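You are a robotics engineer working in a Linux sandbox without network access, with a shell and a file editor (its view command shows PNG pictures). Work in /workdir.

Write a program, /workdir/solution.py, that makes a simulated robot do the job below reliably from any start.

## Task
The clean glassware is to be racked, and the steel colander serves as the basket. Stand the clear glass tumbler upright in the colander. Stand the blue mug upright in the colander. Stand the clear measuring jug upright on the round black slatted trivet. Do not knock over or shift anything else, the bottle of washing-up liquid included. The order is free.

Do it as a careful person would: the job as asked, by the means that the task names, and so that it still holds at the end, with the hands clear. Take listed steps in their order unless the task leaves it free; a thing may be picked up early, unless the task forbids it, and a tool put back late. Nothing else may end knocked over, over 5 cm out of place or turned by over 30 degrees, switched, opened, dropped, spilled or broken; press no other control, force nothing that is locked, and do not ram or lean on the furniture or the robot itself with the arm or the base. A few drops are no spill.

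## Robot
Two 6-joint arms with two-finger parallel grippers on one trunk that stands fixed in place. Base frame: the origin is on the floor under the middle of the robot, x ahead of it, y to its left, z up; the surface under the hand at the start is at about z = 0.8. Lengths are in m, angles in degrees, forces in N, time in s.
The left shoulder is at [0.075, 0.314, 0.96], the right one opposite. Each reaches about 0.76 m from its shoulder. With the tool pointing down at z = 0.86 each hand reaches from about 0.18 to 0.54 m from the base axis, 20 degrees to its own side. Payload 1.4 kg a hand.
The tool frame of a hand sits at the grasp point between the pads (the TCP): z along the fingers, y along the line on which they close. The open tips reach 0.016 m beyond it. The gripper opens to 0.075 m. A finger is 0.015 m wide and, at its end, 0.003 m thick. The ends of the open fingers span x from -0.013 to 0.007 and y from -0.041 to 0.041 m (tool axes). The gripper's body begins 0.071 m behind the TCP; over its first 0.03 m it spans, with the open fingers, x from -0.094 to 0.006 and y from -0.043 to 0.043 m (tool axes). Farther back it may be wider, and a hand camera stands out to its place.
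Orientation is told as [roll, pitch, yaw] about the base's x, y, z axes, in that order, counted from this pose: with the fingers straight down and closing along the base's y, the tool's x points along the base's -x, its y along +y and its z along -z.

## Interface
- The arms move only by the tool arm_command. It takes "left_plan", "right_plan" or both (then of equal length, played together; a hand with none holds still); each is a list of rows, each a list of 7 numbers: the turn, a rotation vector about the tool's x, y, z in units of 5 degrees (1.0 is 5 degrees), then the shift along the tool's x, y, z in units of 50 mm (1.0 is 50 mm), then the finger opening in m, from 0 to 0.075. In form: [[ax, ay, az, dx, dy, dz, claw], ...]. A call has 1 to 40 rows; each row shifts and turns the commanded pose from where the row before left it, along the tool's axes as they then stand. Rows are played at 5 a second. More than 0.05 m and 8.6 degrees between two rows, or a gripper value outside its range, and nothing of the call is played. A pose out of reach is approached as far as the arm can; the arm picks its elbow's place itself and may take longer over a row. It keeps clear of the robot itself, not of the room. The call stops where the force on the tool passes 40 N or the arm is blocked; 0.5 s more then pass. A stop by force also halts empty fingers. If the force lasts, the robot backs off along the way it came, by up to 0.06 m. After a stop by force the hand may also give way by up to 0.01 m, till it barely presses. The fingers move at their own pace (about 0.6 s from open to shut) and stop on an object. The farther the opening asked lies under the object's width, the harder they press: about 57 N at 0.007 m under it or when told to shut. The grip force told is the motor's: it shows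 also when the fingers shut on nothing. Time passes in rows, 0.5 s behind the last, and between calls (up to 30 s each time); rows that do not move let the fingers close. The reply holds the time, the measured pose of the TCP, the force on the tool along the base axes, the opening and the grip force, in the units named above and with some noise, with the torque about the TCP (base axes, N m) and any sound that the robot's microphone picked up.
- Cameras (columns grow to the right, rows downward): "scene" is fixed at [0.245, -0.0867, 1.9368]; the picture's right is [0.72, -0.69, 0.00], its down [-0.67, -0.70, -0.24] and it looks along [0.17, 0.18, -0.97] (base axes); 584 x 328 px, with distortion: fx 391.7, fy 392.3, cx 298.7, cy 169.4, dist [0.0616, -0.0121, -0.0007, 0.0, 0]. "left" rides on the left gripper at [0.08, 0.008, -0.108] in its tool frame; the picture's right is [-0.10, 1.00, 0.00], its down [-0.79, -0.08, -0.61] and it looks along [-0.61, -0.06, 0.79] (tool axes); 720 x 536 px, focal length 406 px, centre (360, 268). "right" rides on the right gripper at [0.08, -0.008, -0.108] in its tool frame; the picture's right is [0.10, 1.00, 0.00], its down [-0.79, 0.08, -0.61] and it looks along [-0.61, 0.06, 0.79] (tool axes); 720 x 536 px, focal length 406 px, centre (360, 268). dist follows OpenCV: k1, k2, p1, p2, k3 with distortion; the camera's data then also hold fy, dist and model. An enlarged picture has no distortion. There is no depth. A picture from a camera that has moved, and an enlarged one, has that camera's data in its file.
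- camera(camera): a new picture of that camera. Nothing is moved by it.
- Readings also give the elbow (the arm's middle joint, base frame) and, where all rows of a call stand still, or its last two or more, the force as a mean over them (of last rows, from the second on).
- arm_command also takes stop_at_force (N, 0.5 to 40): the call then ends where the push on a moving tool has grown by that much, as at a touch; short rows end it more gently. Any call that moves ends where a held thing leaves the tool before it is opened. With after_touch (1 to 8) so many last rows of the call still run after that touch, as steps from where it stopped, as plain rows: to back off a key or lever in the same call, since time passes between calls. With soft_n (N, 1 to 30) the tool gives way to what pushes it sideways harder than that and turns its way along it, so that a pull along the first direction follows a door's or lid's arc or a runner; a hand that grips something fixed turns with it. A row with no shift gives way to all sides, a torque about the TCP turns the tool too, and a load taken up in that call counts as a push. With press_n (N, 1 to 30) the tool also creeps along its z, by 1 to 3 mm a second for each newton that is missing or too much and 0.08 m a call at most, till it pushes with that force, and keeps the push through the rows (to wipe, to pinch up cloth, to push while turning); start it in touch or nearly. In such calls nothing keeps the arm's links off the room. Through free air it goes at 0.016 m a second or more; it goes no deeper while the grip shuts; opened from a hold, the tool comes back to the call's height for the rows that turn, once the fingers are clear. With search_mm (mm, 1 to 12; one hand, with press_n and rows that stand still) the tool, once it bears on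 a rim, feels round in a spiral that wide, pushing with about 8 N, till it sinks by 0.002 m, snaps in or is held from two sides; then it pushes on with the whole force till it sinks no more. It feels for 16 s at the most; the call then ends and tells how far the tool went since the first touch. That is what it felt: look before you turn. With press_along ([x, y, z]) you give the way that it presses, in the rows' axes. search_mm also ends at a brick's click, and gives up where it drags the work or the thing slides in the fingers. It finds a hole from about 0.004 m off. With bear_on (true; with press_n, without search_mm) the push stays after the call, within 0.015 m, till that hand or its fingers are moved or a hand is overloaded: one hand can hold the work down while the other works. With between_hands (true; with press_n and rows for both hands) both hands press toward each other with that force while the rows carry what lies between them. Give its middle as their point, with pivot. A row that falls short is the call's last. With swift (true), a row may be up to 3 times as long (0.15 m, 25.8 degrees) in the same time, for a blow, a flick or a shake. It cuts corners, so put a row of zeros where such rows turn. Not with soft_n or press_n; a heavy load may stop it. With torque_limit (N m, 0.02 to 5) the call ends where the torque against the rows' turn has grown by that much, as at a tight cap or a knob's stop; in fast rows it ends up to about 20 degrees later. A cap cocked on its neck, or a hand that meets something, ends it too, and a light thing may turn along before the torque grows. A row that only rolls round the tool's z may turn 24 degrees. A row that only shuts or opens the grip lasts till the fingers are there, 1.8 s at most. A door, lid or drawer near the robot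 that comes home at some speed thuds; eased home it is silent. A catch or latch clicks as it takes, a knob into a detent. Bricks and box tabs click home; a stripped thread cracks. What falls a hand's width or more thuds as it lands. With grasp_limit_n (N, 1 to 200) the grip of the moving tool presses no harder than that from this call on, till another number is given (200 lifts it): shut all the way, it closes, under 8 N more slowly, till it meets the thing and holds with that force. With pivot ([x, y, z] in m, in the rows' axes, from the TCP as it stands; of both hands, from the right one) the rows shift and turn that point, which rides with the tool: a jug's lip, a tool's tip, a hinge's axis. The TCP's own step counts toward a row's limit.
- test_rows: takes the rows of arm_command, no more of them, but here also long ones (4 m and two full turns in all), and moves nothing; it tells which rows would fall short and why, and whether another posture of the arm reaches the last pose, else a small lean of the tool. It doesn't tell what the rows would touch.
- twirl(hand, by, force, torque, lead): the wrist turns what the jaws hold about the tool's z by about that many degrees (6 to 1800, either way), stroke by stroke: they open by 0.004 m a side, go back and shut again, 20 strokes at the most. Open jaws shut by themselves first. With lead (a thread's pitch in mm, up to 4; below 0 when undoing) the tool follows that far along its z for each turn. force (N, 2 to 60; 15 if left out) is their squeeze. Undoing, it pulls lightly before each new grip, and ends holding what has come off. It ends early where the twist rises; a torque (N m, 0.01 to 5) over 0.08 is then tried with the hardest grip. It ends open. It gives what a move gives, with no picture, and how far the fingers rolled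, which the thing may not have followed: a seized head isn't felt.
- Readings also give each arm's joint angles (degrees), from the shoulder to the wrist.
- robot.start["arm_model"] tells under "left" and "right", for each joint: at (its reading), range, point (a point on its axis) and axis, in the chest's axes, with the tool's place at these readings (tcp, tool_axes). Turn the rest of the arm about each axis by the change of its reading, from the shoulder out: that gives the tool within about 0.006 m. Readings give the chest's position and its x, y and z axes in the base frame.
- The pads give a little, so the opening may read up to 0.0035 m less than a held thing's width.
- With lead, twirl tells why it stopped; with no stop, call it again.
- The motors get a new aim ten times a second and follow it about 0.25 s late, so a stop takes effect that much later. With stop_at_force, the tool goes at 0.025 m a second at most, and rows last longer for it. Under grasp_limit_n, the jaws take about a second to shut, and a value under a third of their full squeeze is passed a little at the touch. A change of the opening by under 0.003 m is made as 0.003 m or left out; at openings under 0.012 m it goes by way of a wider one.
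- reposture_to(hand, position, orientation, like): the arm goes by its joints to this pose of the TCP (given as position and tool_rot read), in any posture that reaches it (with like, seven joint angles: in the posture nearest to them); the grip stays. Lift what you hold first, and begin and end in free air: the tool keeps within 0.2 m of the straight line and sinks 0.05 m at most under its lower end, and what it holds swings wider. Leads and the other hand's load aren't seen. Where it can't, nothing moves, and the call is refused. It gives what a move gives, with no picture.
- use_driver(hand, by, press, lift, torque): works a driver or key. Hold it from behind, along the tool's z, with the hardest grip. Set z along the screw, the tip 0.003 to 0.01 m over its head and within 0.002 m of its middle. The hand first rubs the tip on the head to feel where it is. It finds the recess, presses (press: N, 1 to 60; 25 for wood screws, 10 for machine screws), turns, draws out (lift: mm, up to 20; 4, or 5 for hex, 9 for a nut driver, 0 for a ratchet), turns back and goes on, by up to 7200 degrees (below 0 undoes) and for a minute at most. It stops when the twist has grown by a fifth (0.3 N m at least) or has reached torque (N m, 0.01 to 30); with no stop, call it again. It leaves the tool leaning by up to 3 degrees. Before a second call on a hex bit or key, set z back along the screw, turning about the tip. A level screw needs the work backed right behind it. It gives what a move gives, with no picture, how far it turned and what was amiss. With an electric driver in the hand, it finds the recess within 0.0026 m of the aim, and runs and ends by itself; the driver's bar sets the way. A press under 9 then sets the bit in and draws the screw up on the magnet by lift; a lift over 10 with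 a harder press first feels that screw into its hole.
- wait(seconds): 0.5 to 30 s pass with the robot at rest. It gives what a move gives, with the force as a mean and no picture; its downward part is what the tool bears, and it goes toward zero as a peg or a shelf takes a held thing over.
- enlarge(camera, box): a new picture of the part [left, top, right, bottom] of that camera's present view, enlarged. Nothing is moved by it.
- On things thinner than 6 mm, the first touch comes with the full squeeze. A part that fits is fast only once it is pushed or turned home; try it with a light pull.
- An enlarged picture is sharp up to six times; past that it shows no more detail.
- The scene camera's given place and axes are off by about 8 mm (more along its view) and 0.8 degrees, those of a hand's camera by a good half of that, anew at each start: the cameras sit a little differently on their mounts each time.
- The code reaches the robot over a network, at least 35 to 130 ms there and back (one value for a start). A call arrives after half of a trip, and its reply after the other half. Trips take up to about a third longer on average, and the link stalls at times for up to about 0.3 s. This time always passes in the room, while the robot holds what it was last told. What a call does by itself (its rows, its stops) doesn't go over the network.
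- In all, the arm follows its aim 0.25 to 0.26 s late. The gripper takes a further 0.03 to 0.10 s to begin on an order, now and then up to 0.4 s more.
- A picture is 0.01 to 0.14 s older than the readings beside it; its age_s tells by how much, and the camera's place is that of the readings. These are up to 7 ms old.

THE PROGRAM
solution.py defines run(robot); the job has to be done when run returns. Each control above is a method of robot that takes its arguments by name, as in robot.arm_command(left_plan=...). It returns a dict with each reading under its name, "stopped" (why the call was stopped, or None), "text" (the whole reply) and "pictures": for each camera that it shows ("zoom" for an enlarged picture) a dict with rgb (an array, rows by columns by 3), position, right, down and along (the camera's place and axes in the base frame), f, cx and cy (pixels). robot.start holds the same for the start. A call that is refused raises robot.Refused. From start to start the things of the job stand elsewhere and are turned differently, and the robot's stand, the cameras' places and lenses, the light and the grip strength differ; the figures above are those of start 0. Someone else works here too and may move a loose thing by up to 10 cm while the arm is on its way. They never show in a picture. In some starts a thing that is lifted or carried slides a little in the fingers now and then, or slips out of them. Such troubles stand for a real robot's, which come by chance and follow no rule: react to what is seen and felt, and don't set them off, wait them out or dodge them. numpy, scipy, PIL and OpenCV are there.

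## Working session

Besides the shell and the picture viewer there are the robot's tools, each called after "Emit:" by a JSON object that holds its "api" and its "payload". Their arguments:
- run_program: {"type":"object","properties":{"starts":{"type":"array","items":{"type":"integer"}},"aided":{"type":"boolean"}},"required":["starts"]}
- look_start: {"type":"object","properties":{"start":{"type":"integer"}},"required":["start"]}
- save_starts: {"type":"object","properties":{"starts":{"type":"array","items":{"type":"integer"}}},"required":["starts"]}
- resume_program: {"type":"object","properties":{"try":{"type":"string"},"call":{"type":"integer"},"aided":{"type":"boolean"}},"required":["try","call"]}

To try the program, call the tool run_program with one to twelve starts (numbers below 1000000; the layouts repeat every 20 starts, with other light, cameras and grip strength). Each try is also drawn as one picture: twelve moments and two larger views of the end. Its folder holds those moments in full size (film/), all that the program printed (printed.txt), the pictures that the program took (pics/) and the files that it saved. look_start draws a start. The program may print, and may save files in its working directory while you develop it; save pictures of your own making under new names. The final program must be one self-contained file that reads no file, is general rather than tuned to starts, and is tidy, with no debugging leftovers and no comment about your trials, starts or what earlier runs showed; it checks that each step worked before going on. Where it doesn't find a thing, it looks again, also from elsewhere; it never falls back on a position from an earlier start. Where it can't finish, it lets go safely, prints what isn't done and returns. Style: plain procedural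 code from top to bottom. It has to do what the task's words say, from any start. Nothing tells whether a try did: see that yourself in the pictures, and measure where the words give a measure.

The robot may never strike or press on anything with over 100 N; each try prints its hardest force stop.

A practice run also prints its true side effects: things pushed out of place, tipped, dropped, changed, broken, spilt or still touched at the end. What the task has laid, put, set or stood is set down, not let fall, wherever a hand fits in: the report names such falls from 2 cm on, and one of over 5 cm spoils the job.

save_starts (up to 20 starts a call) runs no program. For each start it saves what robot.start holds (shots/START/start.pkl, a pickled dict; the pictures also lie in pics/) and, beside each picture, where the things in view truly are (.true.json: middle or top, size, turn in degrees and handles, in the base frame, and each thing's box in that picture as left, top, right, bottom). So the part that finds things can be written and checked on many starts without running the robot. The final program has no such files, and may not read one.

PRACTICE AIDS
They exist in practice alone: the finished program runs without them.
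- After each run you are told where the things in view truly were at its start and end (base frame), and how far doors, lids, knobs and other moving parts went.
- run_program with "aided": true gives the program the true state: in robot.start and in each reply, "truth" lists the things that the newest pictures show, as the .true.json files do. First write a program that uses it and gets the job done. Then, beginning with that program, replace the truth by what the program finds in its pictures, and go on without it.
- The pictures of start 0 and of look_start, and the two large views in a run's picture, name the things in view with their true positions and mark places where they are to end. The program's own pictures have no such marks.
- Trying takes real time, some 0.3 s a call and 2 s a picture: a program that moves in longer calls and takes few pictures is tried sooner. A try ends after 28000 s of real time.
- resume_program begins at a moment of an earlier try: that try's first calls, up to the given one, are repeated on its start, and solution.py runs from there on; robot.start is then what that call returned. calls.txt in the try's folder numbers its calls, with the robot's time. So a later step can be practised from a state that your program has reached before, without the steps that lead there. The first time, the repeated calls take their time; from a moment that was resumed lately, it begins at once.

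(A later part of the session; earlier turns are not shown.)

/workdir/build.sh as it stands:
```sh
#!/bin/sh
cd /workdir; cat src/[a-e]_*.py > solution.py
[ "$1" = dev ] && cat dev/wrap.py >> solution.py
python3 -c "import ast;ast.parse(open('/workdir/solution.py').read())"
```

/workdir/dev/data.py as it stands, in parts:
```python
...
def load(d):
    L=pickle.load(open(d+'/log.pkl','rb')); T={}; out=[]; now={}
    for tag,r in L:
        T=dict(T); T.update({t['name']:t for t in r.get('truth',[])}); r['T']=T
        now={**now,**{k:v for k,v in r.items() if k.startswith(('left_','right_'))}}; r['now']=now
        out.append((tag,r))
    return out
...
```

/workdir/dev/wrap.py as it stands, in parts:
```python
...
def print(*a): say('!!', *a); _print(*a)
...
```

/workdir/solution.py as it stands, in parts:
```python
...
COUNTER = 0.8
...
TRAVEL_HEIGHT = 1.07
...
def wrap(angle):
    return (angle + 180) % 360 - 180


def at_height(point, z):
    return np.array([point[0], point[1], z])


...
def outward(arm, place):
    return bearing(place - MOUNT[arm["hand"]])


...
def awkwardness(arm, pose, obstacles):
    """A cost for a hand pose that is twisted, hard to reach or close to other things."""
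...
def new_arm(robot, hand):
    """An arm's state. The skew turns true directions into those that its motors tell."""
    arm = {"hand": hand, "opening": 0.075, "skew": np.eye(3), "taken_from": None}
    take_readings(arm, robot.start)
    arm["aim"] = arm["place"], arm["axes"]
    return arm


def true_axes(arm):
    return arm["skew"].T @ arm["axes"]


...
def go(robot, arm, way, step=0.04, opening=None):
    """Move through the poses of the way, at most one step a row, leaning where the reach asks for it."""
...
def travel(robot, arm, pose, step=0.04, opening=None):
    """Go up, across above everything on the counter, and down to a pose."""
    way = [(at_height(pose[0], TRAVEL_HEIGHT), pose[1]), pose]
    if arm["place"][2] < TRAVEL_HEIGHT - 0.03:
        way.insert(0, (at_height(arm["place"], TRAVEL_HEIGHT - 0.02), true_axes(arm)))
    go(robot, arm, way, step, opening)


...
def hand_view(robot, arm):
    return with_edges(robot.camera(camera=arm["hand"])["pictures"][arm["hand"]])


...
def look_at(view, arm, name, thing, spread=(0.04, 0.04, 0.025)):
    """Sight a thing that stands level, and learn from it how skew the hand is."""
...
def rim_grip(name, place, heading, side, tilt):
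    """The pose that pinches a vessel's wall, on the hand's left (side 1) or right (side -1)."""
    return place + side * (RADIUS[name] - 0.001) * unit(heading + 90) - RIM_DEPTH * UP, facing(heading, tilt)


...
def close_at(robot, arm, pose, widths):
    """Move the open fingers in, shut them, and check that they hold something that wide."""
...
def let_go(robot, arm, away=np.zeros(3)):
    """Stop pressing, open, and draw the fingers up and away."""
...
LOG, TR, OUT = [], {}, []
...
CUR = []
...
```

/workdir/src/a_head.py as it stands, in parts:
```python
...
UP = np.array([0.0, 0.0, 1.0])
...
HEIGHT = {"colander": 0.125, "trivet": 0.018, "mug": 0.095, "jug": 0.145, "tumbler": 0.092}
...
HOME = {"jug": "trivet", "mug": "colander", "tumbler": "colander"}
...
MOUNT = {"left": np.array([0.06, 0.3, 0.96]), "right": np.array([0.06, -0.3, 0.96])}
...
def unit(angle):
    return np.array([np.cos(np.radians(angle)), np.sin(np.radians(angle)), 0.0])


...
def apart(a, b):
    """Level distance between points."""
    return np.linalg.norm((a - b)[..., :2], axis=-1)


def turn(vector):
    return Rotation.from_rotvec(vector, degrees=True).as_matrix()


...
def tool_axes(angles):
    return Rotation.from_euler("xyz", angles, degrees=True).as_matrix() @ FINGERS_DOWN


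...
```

View /workdir/runs/010_start15/film.png

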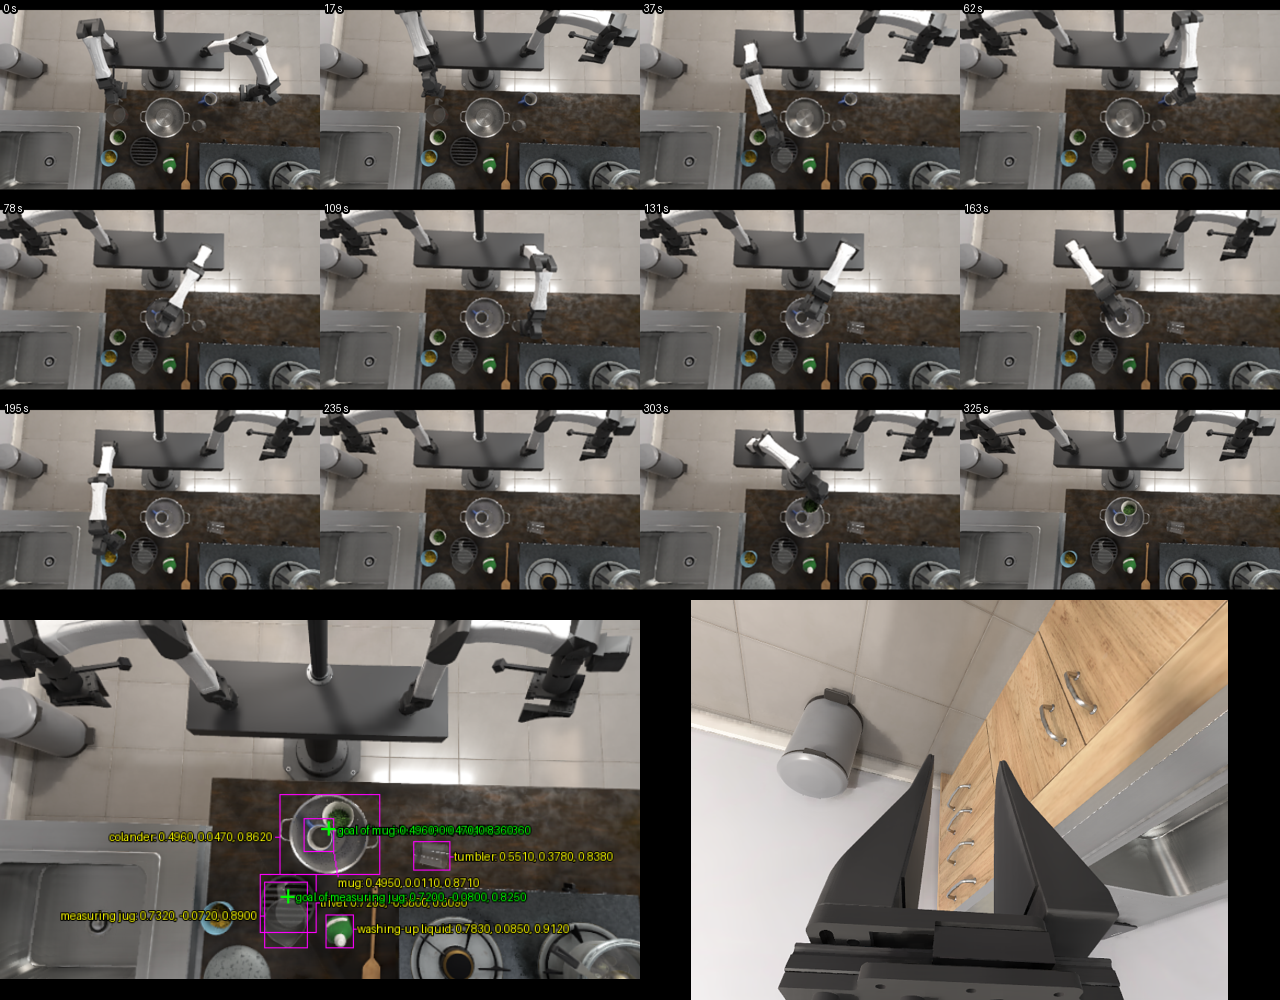

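```bash
cd /workdir && cat > dev/holds.py <<'EOF'
import sys,glob,pickle
exec(open('/workdir/src/a_head.py').read())
np.set_printoptions(precision=0,suppress=True,linewidth=250)
def tplace(T,n):
    t=T['measuring jug' if n=='jug' else n]
    return np.array(t['centre'])-{'mug':0.019,'jug':0.0145}.get(n,0)*unit(t['yaw'])+HEIGHT[n]/2*UP,t['tilt']
for d in sys.argv[1:]:
    T={}; held=None
    for tag,r in pickle.load(open(d+'/log.pkl','rb')):
        T.update({t['name']:t for t in r.get('truth',[])})
        if tag not in('arm_command','mv'): continue
        hs=[h for h in MOUNT if r[h+'_width']<0.024]
        if not hs:
            if held: print(line); held=None
            continue
        h=hs[0]; p=np.array(r[h+'_position']); R=tool_axes(r[h+'_tool_rot'])
        if not held:
            held=min((n for n in HOME if ('measuring jug' if n=='jug' else n) in T),key=lambda n:apart(tplace(T,n)[0],p)); q,t=tplace(T,held)
            R0=turn(-UP*r[h+'_tool_rot'][2])@R; last=R0@R.T@(q-HEIGHT[held]/2*UP-p); w=r[h+'_width']
            line=f"{d[5:]} {held} depth {(q-p)[2]*1000:.0f} w {w*1000:.1f} F {r[h+'_grip_force']} t{t} {last*1000}"
        q,t=tplace(T,held); now=R0@R.T@(q-HEIGHT[held]/2*UP-p)
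        if np.linalg.norm(now-last)>0.004 or abs(w-r[h+'_width'])>0.001:
            line+=f" -> z{p[2]:.3f} d{(now-last)*1000} w {r[h+'_width']*1000:.1f} F{r[h+'_grip_force']:.0f} t{t}"; last=now; w=r[h+'_width']
        if r[h+'_width']<0.001: print(line); held=None; break
EOF
python3 dev/holds.py runs/00[4-7]_* runs/010_*; grep -v "^ " runs/004_start0/printed.txt | cut -c1-250 | tail -12;  grep -v "^ " runs/005_start0/printed.txt | cut -c1-200 | tail -32
```

```text
004_start0 tumbler depth 14 w 5.8 F 56.5 t1 [  1. -35. -32.] -> z1.027 d[  28.  136. -157.] w 0.0 F44 t87
006_start0 mug depth 25 w 8.4 F 56.5 t4 [ -0. -40. -22.] -> z1.063 d[-0.  9. -5.] w 7.5 F57 t3
006_start0 tumbler depth 20 w 6.1 F 56.7 t2 [ -0. -36. -26.] -> z1.043 d[-4.  1. -8.] w 6.1 F57 t5 -> z1.060 d[3. 3. 6.] w 6.1 F58 t1
007_start15 jug depth 40 w 21.4 F 51.7 t1 [ 89.  -2. -32.] -> z1.003 d[ -7.  -1. -31.] w 21.7 F52 t7 -> z0.944 d[ 2. -1.  4.] w 21.7 F52 t3
010_start0 jug depth 21 w 5.2 F 56.7 t0 [  6. -57. -52.] -> z0.994 d[4. 2. 0.] w 4.9 F57 t3
010_start0 jug depth 49 w 20.0 F 57.8 t0 [ 86.   6. -23.] -> z1.063 d[-3.  1. -3.] w 20.0 F57 t4
010_start0 mug depth 13 w 6.7 F 57.1 t2 [ -0.  36. -35.] -> z1.061 d[-4.  9. -3.] w 6.7 F57 t3
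010_start0 tumbler depth 12 w 4.9 F 56.7 t1 [  3. -37. -34.] -> z1.055 d[-1.  6. -3.] w 4.9 F56 t4
010_start11 jug depth 21 w 4.4 F 54.4 t0 [  8.  54. -52.] -> z0.992 d[-6.  6.  5.] w 4.4 F54 t2
010_start11 jug depth 45 w 21.2 F 53.7 t0 [ 90.  17. -28.] -> z1.037 d[ 3.  3. 22.] w 21.2 F54 t6 -> z0.993 d[ -7.  -0. -24.] w 21.2 F54 t1 -> z0.951 d[ 1. -0.  5.] w 21.2 F54 t1
010_start11 mug depth 8 w 5.6 F 54.0 t2 [  1. -40. -40.] -> z0.935 d[0. 5. 0.] w 5.6 F54 t3
010_start11 tumbler depth 9 w 4.8 F 54.1 t1 [  3. -41. -37.] -> z1.057 d[ 0.  6. -5.] w 4.8 F54 t3 -> z0.971 d[-0. -4.  0.] w 4.8 F54 t1
010_start15 jug depth 49 w 21.4 F 52.0 t0 [ 94.  -9. -23.] -> z1.034 d[-1. -2. -6.] w 21.4 F53 t0 -> z0.946 d[ 3. -0.  3.] w 21.4 F51 t4
010_start15 mug depth 21 w 6.8 F 52.1 t1 [ -0. -35. -26.] -> z1.059 d[10. -2. -8.] w 6.5 F52 t14 -> z0.952 d[-0. -0. -5.] w 6.2 F52 t1
010_start15 tumbler depth 26 w 6.2 F 51.6 t2 [ -0. -38. -20.] -> z0.993 d[   3.  114. -135.] w 0.0 F40 t87
010_start18 jug depth 13 w 5.3 F 60.4 t0 [  4.  57. -60.] -> z1.002 d[ 0. -7. -5.] w 4.9 F60 t3
010_start18 jug depth 44 w 21.3 F 60.5 t0 [ 96.   2. -28.] -> z1.059 d[ -9.  -1. -37.] w 21.7 F60 t17 -> z1.037 d[-11.   0. -19.] w 21.7 F60 t16 -> z1.008 d[ 2. -1.  8.] w 21.7 F60 t17
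010_start18 mug depth 20 w 6.3 F 60.3 t3 [  4. -39. -27.] -> z1.057 d[ 1.  1. -6.] w 6.3 F60 t15 -> z0.946 d[ 0. -1.  4.] w 6.3 F60 t1
010_start18 tumbler depth 20 w 5.6 F 59.5 t0 [  3. -38. -26.] -> z1.065 d[ 1.  4. -1.] w 5.6 F60 t3 -> z1.052 d[ 0. -2. -6.] w 4.9 F60 t12
010_start2 jug depth 25 w 4.8 F 54.9 t0 [  3. -54. -47.] -> z0.988 d[-2. -2.  8.] w 4.2 F56 t6
010_start2 jug depth 51 w 21.3 F 54.9 t0 [ 89.  -7. -22.] -> z1.062 d[ -9.   5. -32.] w 21.8 F55 t7 -> z1.029 d[20.  2. 54.] w 21.8 F55 t5 -> z0.998 d[-21.   5. -49.] w 21.8 F54 t2 -> z0.950 d[ -7.   2. -12.] w 21.8 F55 t2 -> z0.941 d[ 8. -2.  8.] w 21.8 F55 t1
010_start2 mug depth 17 w 6.2 F 55.5 t2 [ -1. -36. -30.] -> z0.960 d[ 0. -0. -5.] w 6.1 F55 t4
010_start2 tumbler depth 17 w 5.2 F 55.6 t2 [  2. -37. -29.] -> z1.065 d[-0.  2. -6.] w 4.7 F55 t0
010_start7 jug depth 42 w 21.5 F 54.6 t0 [ 94.   9. -30.] -> z1.040 d[ 5. -0.  1.] w 21.5 F55 t4
010_start7 mug depth 21 w 7.0 F 54.8 t2 [  6. -38. -27.] -> z1.061 d[-5.  1. -2.] w 7.0 F54 t3
010_start7 tumbler depth 18 w 6.1 F 55.0 t1 [  5. -37. -28.] -> z1.055 d[-4.  3. -1.] w 6.1 F55 t4
[0.4411, 0.0413, 0.9414] [0.8, 0.3, 1.9] ('tumbler', [0.569, 0.475, 0.838], 'tilt', 87, 'yaw', 173.0, None) ([0.443, 0.043, 0.862], 'tilt', 0)
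[0.4414, 0.0412, 0.9371] [0.9, 0.2, 3.3] ('tumbler', [0.569, 0.475, 0.838], 'tilt', 87, 'yaw', 173.0, None) ([0.443, 0.043, 0.862], 'tilt', 0)
[0.4414 0.0412 0.9771] t 38.7 [0.4417, 0.042, 0.9701] [-0.1, -29.9, -33.6] F [-4.4, 4.4, -3.3] M [-0.04, -0.07, 0.03] w 0.0 43.9 [34.1, 23.9, 0.0, 80.1, 46.2, 90.2, 0.5] None
OFFSET 0.05
[0.4363 0.033  0.9541] t 39.5 [0.437, 0.0318, 0.9619] [-0.3, -30.4, -33.6] F [0.1, 0.3, 1.7] M [0.07, 0.12, -0.08] w 0.0 43.8 [35.5, 23.9, 0.0, 82.1, 43.6, 90.7, 1.6] None
[0.4363 0.033  0.9541] t 40.3 [0.4356, 0.0327, 0.9526] [0.0, -30.1, -33.7] F [-4.6, 4.0, -0.4] M [-0.01, -0.03, -0.01] w 0.0 43.6 [35.6, 24.0, 0.0, 84.0, 42.0, 91.0, 1.6] None
('tumbler', [0.569, 0.475, 0.838], 'tilt', 87, 'yaw', 173.0, None)
[0.4361, 0.0322, 0.9505] [-0.1, -0.1, 1.8] ('tumbler', [0.569, 0.475, 0.838], 'tilt', 87, 'yaw', 173.0, None) ([0.443, 0.043, 0.862], 'tilt', 0)
[0.4356, 0.033, 0.9453] [0.0, 0.5, 1.4] ('tumbler', [0.569, 0.475, 0.838], 'tilt', 87, 'yaw', 173.0, None) ([0.443, 0.043, 0.862], 'tilt', 0)
[0.4354, 0.0333, 0.9395] [1.8, -1.4, 2.9] ('tumbler', [0.569, 0.475, 0.838], 'tilt', 87, 'yaw', 173.0, None) ([0.443, 0.043, 0.862], 'tilt', 0)
[0.4355, 0.0323, 0.9353] [0.2, -0.3, 1.3] ('tumbler', [0.569, 0.475, 0.838], 'tilt', 87, 'yaw', 173.0, None) ([0.443, 0.043, 0.862], 'tilt', 0)
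[0.4355 0.0323 0.9753] t 44.4 [0.4339, 0.0343, 0.9634] [0.1, -29.1, -33.8] F [-3.0, 3.1, -3.4] M [-0.08, -0.04, -0.01] w 0.0 43.8 [35.6, 24.2, 0.0, 80.8, 45.9, 91.0, 1.6] None
[0.4478, 0.0485, 0.9346] [1.8, -1.3, -1.3] ('tumbler', [0.435, 0.024, 0.879], 'tilt', 3, 'yaw', 126.0, None) ([0.434, 0.011, 0.862], 'tilt', 0)
[0.4488, 0.0477, 0.933] [1.4, 1.0, -0.2] ('tumbler', [0.436, 0.023, 0.878], 'tilt', 3, 'yaw', 126.0, None) ([0.434, 0.011, 0.862], 'tilt', 0)
[0.4488 0.0477 0.973 ] t 51.8 [0.4468, 0.0497, 0.9589] [-0.1, -30.1, -33.7] F [-0.3, 0.4, -5.8] M [0.01, -0.14, -0.07] w 0.0041 56.8 [32.8, 23.8, 0.0, 82.9, 43.2, 89.4, -0.8] None
OFFSET 0.04
[0.4419 0.0413 0.9541] t 52.6 [0.4419, 0.0408, 0.9588] [-0.1, -30.3, -33.8] F [2.7, -1.2, -2.8] M [0.08, -0.03, -0.05] w 0.0041 57.4 [34.2, 23.8, 0.0, 82.9, 43.0, 90.1, 0.3] None
[0.4419 0.0413 0.9541] t 53.4 [0.4424, 0.0408, 0.9584] [-0.1, -30.4, -33.8] F [-0.1, 0.2, -3.5] M [0.07, -0.02, -0.04] w 0.0041 56.9 [34.1, 23.8, 0.0, 83.0, 42.8, 90.1, 0.3] None
('tumbler', [0.429, 0.016, 0.902], 'tilt', 2, 'yaw', 126.0, None)
[0.4434, 0.0398, 0.9565] [2.5, -1.5, 0.6] ('tumbler', [0.43, 0.015, 0.901], 'tilt', 2, 'yaw', 126.0, None) ([0.434, 0.011, 0.862], 'tilt', 0)
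[0.4428, 0.0399, 0.9517] [5.4, -3.6, -1.2] ('tumbler', [0.429, 0.015, 0.896], 'tilt', 2, 'yaw', 126.0, None) ([0.434, 0.011, 0.862], 'tilt', 0)
[0.4432, 0.0398, 0.9484] [2.9, -2.2, 0.0] ('tumbler', [0.43, 0.015, 0.893], 'tilt', 2, 'yaw', 126.0, None) ([0.434, 0.011, 0.862], 'tilt', 0)
[0.4431, 0.0393, 0.944] [1.0, 0.7, -0.8] ('tumbler', [0.43, 0.015, 0.889], 'tilt', 3, 'yaw', 126.0, None) ([0.434, 0.011, 0.862], 'tilt', 0)
[0.444, 0.0392, 0.9407] [0.8, 0.5, -0.4] ('tumbler', [0.431, 0.014, 0.885], 'tilt', 3, 'yaw', 126.0, None) ([0.434, 0.011, 0.862], 'tilt', 0)
[0.4435, 0.0398, 0.935] [1.6, -0.8, 0.4] ('tumbler', [0.43, 0.015, 0.879], 'tilt', 3, 'yaw', 126.0, None) ([0.434, 0.011, 0.862], 'tilt', 0)
[0.4437, 0.0395, 0.9296] [0.1, -0.2, -1.2] ('tumbler', [0.431, 0.015, 0.874], 'tilt', 3, 'yaw', 126.0, None) ([0.434, 0.011, 0.862], 'tilt', 0)
[0.4432, 0.0392, 0.9249] [-1.1, 0.7, 0.4] ('tumbler', [0.43, 0.015, 0.87], 'tilt', 3, 'yaw', 126.0, None) ([0.434, 0.011, 0.862], 'tilt', 0)
[0.4451, 0.0377, 0.9249] [3.1, -1.3, 2.8] ('tumbler', [0.433, 0.013, 0.87], 'tilt', 3, 'yaw', 126.0, None) ([0.434, 0.011, 0.862], 'tilt', 0)
[0.4451 0.0377 0.9649] t 61.9 [0.4425, 0.0406, 0.9462] [-0.1, -30.0, -33.8] F [-0.8, 1.9, -5.5] M [-0.01, -0.11, -0.03] w 0.0041 56.9 [34.1, 24.3, 0.0, 85.0, 40.7, 90.1, 0.3] None
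OFFSET 0.05
[0.4363 0.033  0.9541] t 62.6 [0.4369, 0.0349, 0.9515] [0.2, -29.7, -34.0] F [-0.1, 0.2, -4.9] M [0.06, -0.09, -0.05] w 0.0041 56.8 [35.3, 24.3, 0.0, 83.7, 42.3, 90.8, 1.2] None
[0.4363 0.033  0.9541] t 63.4 [0.437, 0.0328, 0.9566] [0.2, -30.0, -34.0] F [6.2, -2.5, -1.7] M [0.08, 0.02, -0.04] w 0.0041 57.0 [35.5, 24.2, 0.0, 82.8, 43.0, 90.9, 1.3] None
('tumbler', [0.423, 0.009, 0.9], 'tilt', 2, 'yaw', 126.0, None)
[0.4373, 0.0314, 0.9546] [5.4, -2.9, -1.3] ('tumbler', [0.424, 0.007, 0.898], 'tilt', 2, 'yaw', 126.0, None) ([0.434, 0.011, 0.862], 'tilt', 0)
[0.4365, 0.0318, 0.9496] [4.0, -1.9, 0.3] ('tumbler', [0.423, 0.008, 0.893], 'tilt', 2, 'yaw', 126.0, None) ([0.434, 0.011, 0.862], 'tilt', 0)
[0.4369, 0.0314, 0.9464] [4.0, -1.6, -2.0] ('tumbler', [0.423, 0.008, 0.89], 'tilt', 2, 'yaw', 126.0, None) ([0.434, 0.011, 0.862], 'tilt', 0)
[0.4369, 0.0312, 0.9428] [2.8, -2.1, -1.2] ('tumbler', [0.424, 0.007, 0.886], 'tilt', 2, 'yaw', 126.0, None) ([0.434, 0.011, 0.862], 'tilt', 0)
[0.4369, 0.031, 0.9392] [3.0, -1.6, -0.7] ('tumbler', [0.424, 0.007, 0.883], 'tilt', 2, 'yaw', 126.0, None) ([0.434, 0.011, 0.862], 'tilt', 0)
[0.4375, 0.0306, 0.9359] [-0.7, 2.1, -1.0] ('tumbler', [0.424, 0.007, 0.88], 'tilt', 2, 'yaw', 126.0, None) ([0.434, 0.011, 0.862], 'tilt', 0)
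[0.4379, 0.0302, 0.9321] [2.9, -0.7, -0.8] ('tumbler', [0.425, 0.006, 0.876], 'tilt', 3, 'yaw', 126.0, None) ([0.434, 0.011, 0.862], 'tilt', 0)
[0.4378, 0.0299, 0.9292] [0.9, 0.0, -1.1] ('tumbler', [0.425, 0.006, 0.873], 'tilt', 3, 'yaw', 126.0, None) ([0.434, 0.011, 0.862], 'tilt', 0)
[0.4382, 0.03, 0.9256] [0.2, 0.2, 0.0] ('tumbler', [0.426, 0.006, 0.87], 'tilt', 3, 'yaw', 126.0, None) ([0.434, 0.011, 0.862], 'tilt', 0)
[0.4402, 0.0276, 0.9255] [4.0, -1.0, 2.1] ('tumbler', [0.428, 0.003, 0.87], 'tilt', 4, 'yaw', 126.0, None) ([0.434, 0.011, 0.862], 'tilt', 0)
[0.4402 0.0276 0.9655] t 72.4 [0.4367, 0.0313, 0.9467] [0.0, -30.3, -34.0] F [0.7, 0.4, -5.1] M [0.0, -0.13, -0.01] w 0.0041 57.5 [35.7, 24.2, 0.0, 85.0, 40.4, 90.8, 1.4] None
```

```bash
cd /workdir && cat > dev/x1.py <<'EOF'

def _run(robot):
    global RIM_DEPTH
    rng = np.random.default_rng()
    arm = new_arm(robot, 'left')
    for name in ('tumbler', 'mug', 'tumbler'):
        CUR[:] = [name]
        RIM_DEPTH = rng.choice([0.04, 0.048, 0.055]); tilt = rng.choice([18, 26, 34])
        things = {n: dict(place=tplace(n), axis=UP, yaw=TR[n]['yaw']) for n in ('tumbler', 'mug', 'colander')}
        thing = things.pop(name)
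        if TR[name]['tilt'] > 20: continue
        _, h, side = min((awkwardness(arm, rim_grip(name, thing["place"], h, side, tilt), things), h, side) for side in (1, -1)
                 for h in outward(arm, thing["place"]) + np.arange(-80, 81, 10) if name != "mug" or abs(wrap(h + 90 * side - thing["yaw"])) > 55)
        try:
            place, axes = rim_grip(name, thing["place"], h, side, tilt)
            travel(robot, arm, (at_height(place, 0.945), axes), opening=0.03)
            thing = look_at(hand_view(robot, arm), arm, name, dict(thing, place=tplace(name)))
            place, axes = rim_grip(name, thing["place"], h, side, tilt)
            go(robot, arm, [(at_height(place, thing['place'][2] + 0.03), axes)], 0.025)
            thing = look_at(hand_view(robot, arm), arm, name, dict(thing, place=tplace(name)))
            place, axes = rim_grip(name, thing["place"], h, side, tilt)
            close_at(robot, arm, (place, axes), (0.001, 0.024))
            go(robot, arm, [(at_height(place, TRAVEL_HEIGHT - 0.02), axes)], 0.015)
            hand_view(robot, arm)
            go(robot, arm, [(at_height(place, TRAVEL_HEIGHT - 0.02) - [0, 0.15, 0], axes), (at_height(place, TRAVEL_HEIGHT - 0.02), axes)], 0.025)
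            go(robot, arm, [(place + 0.05 * UP, axes)], 0.02)
            go(robot, arm, [(place + (0.05 - (tplace(name)[2] - HEIGHT[name] - COUNTER) - 0.01) * UP, axes)], 0.015)
            let_go(robot, arm)
        except Setback as e:
            print(name, str(e)[:60])
            go(robot, arm, [(arm['place'] + 0.08 * UP, true_axes(arm))], opening=0.03)
    TR.clear()
EOF
./build.sh dev; cat dev/x1.py >> solution.py
```

```text
(no output)
```

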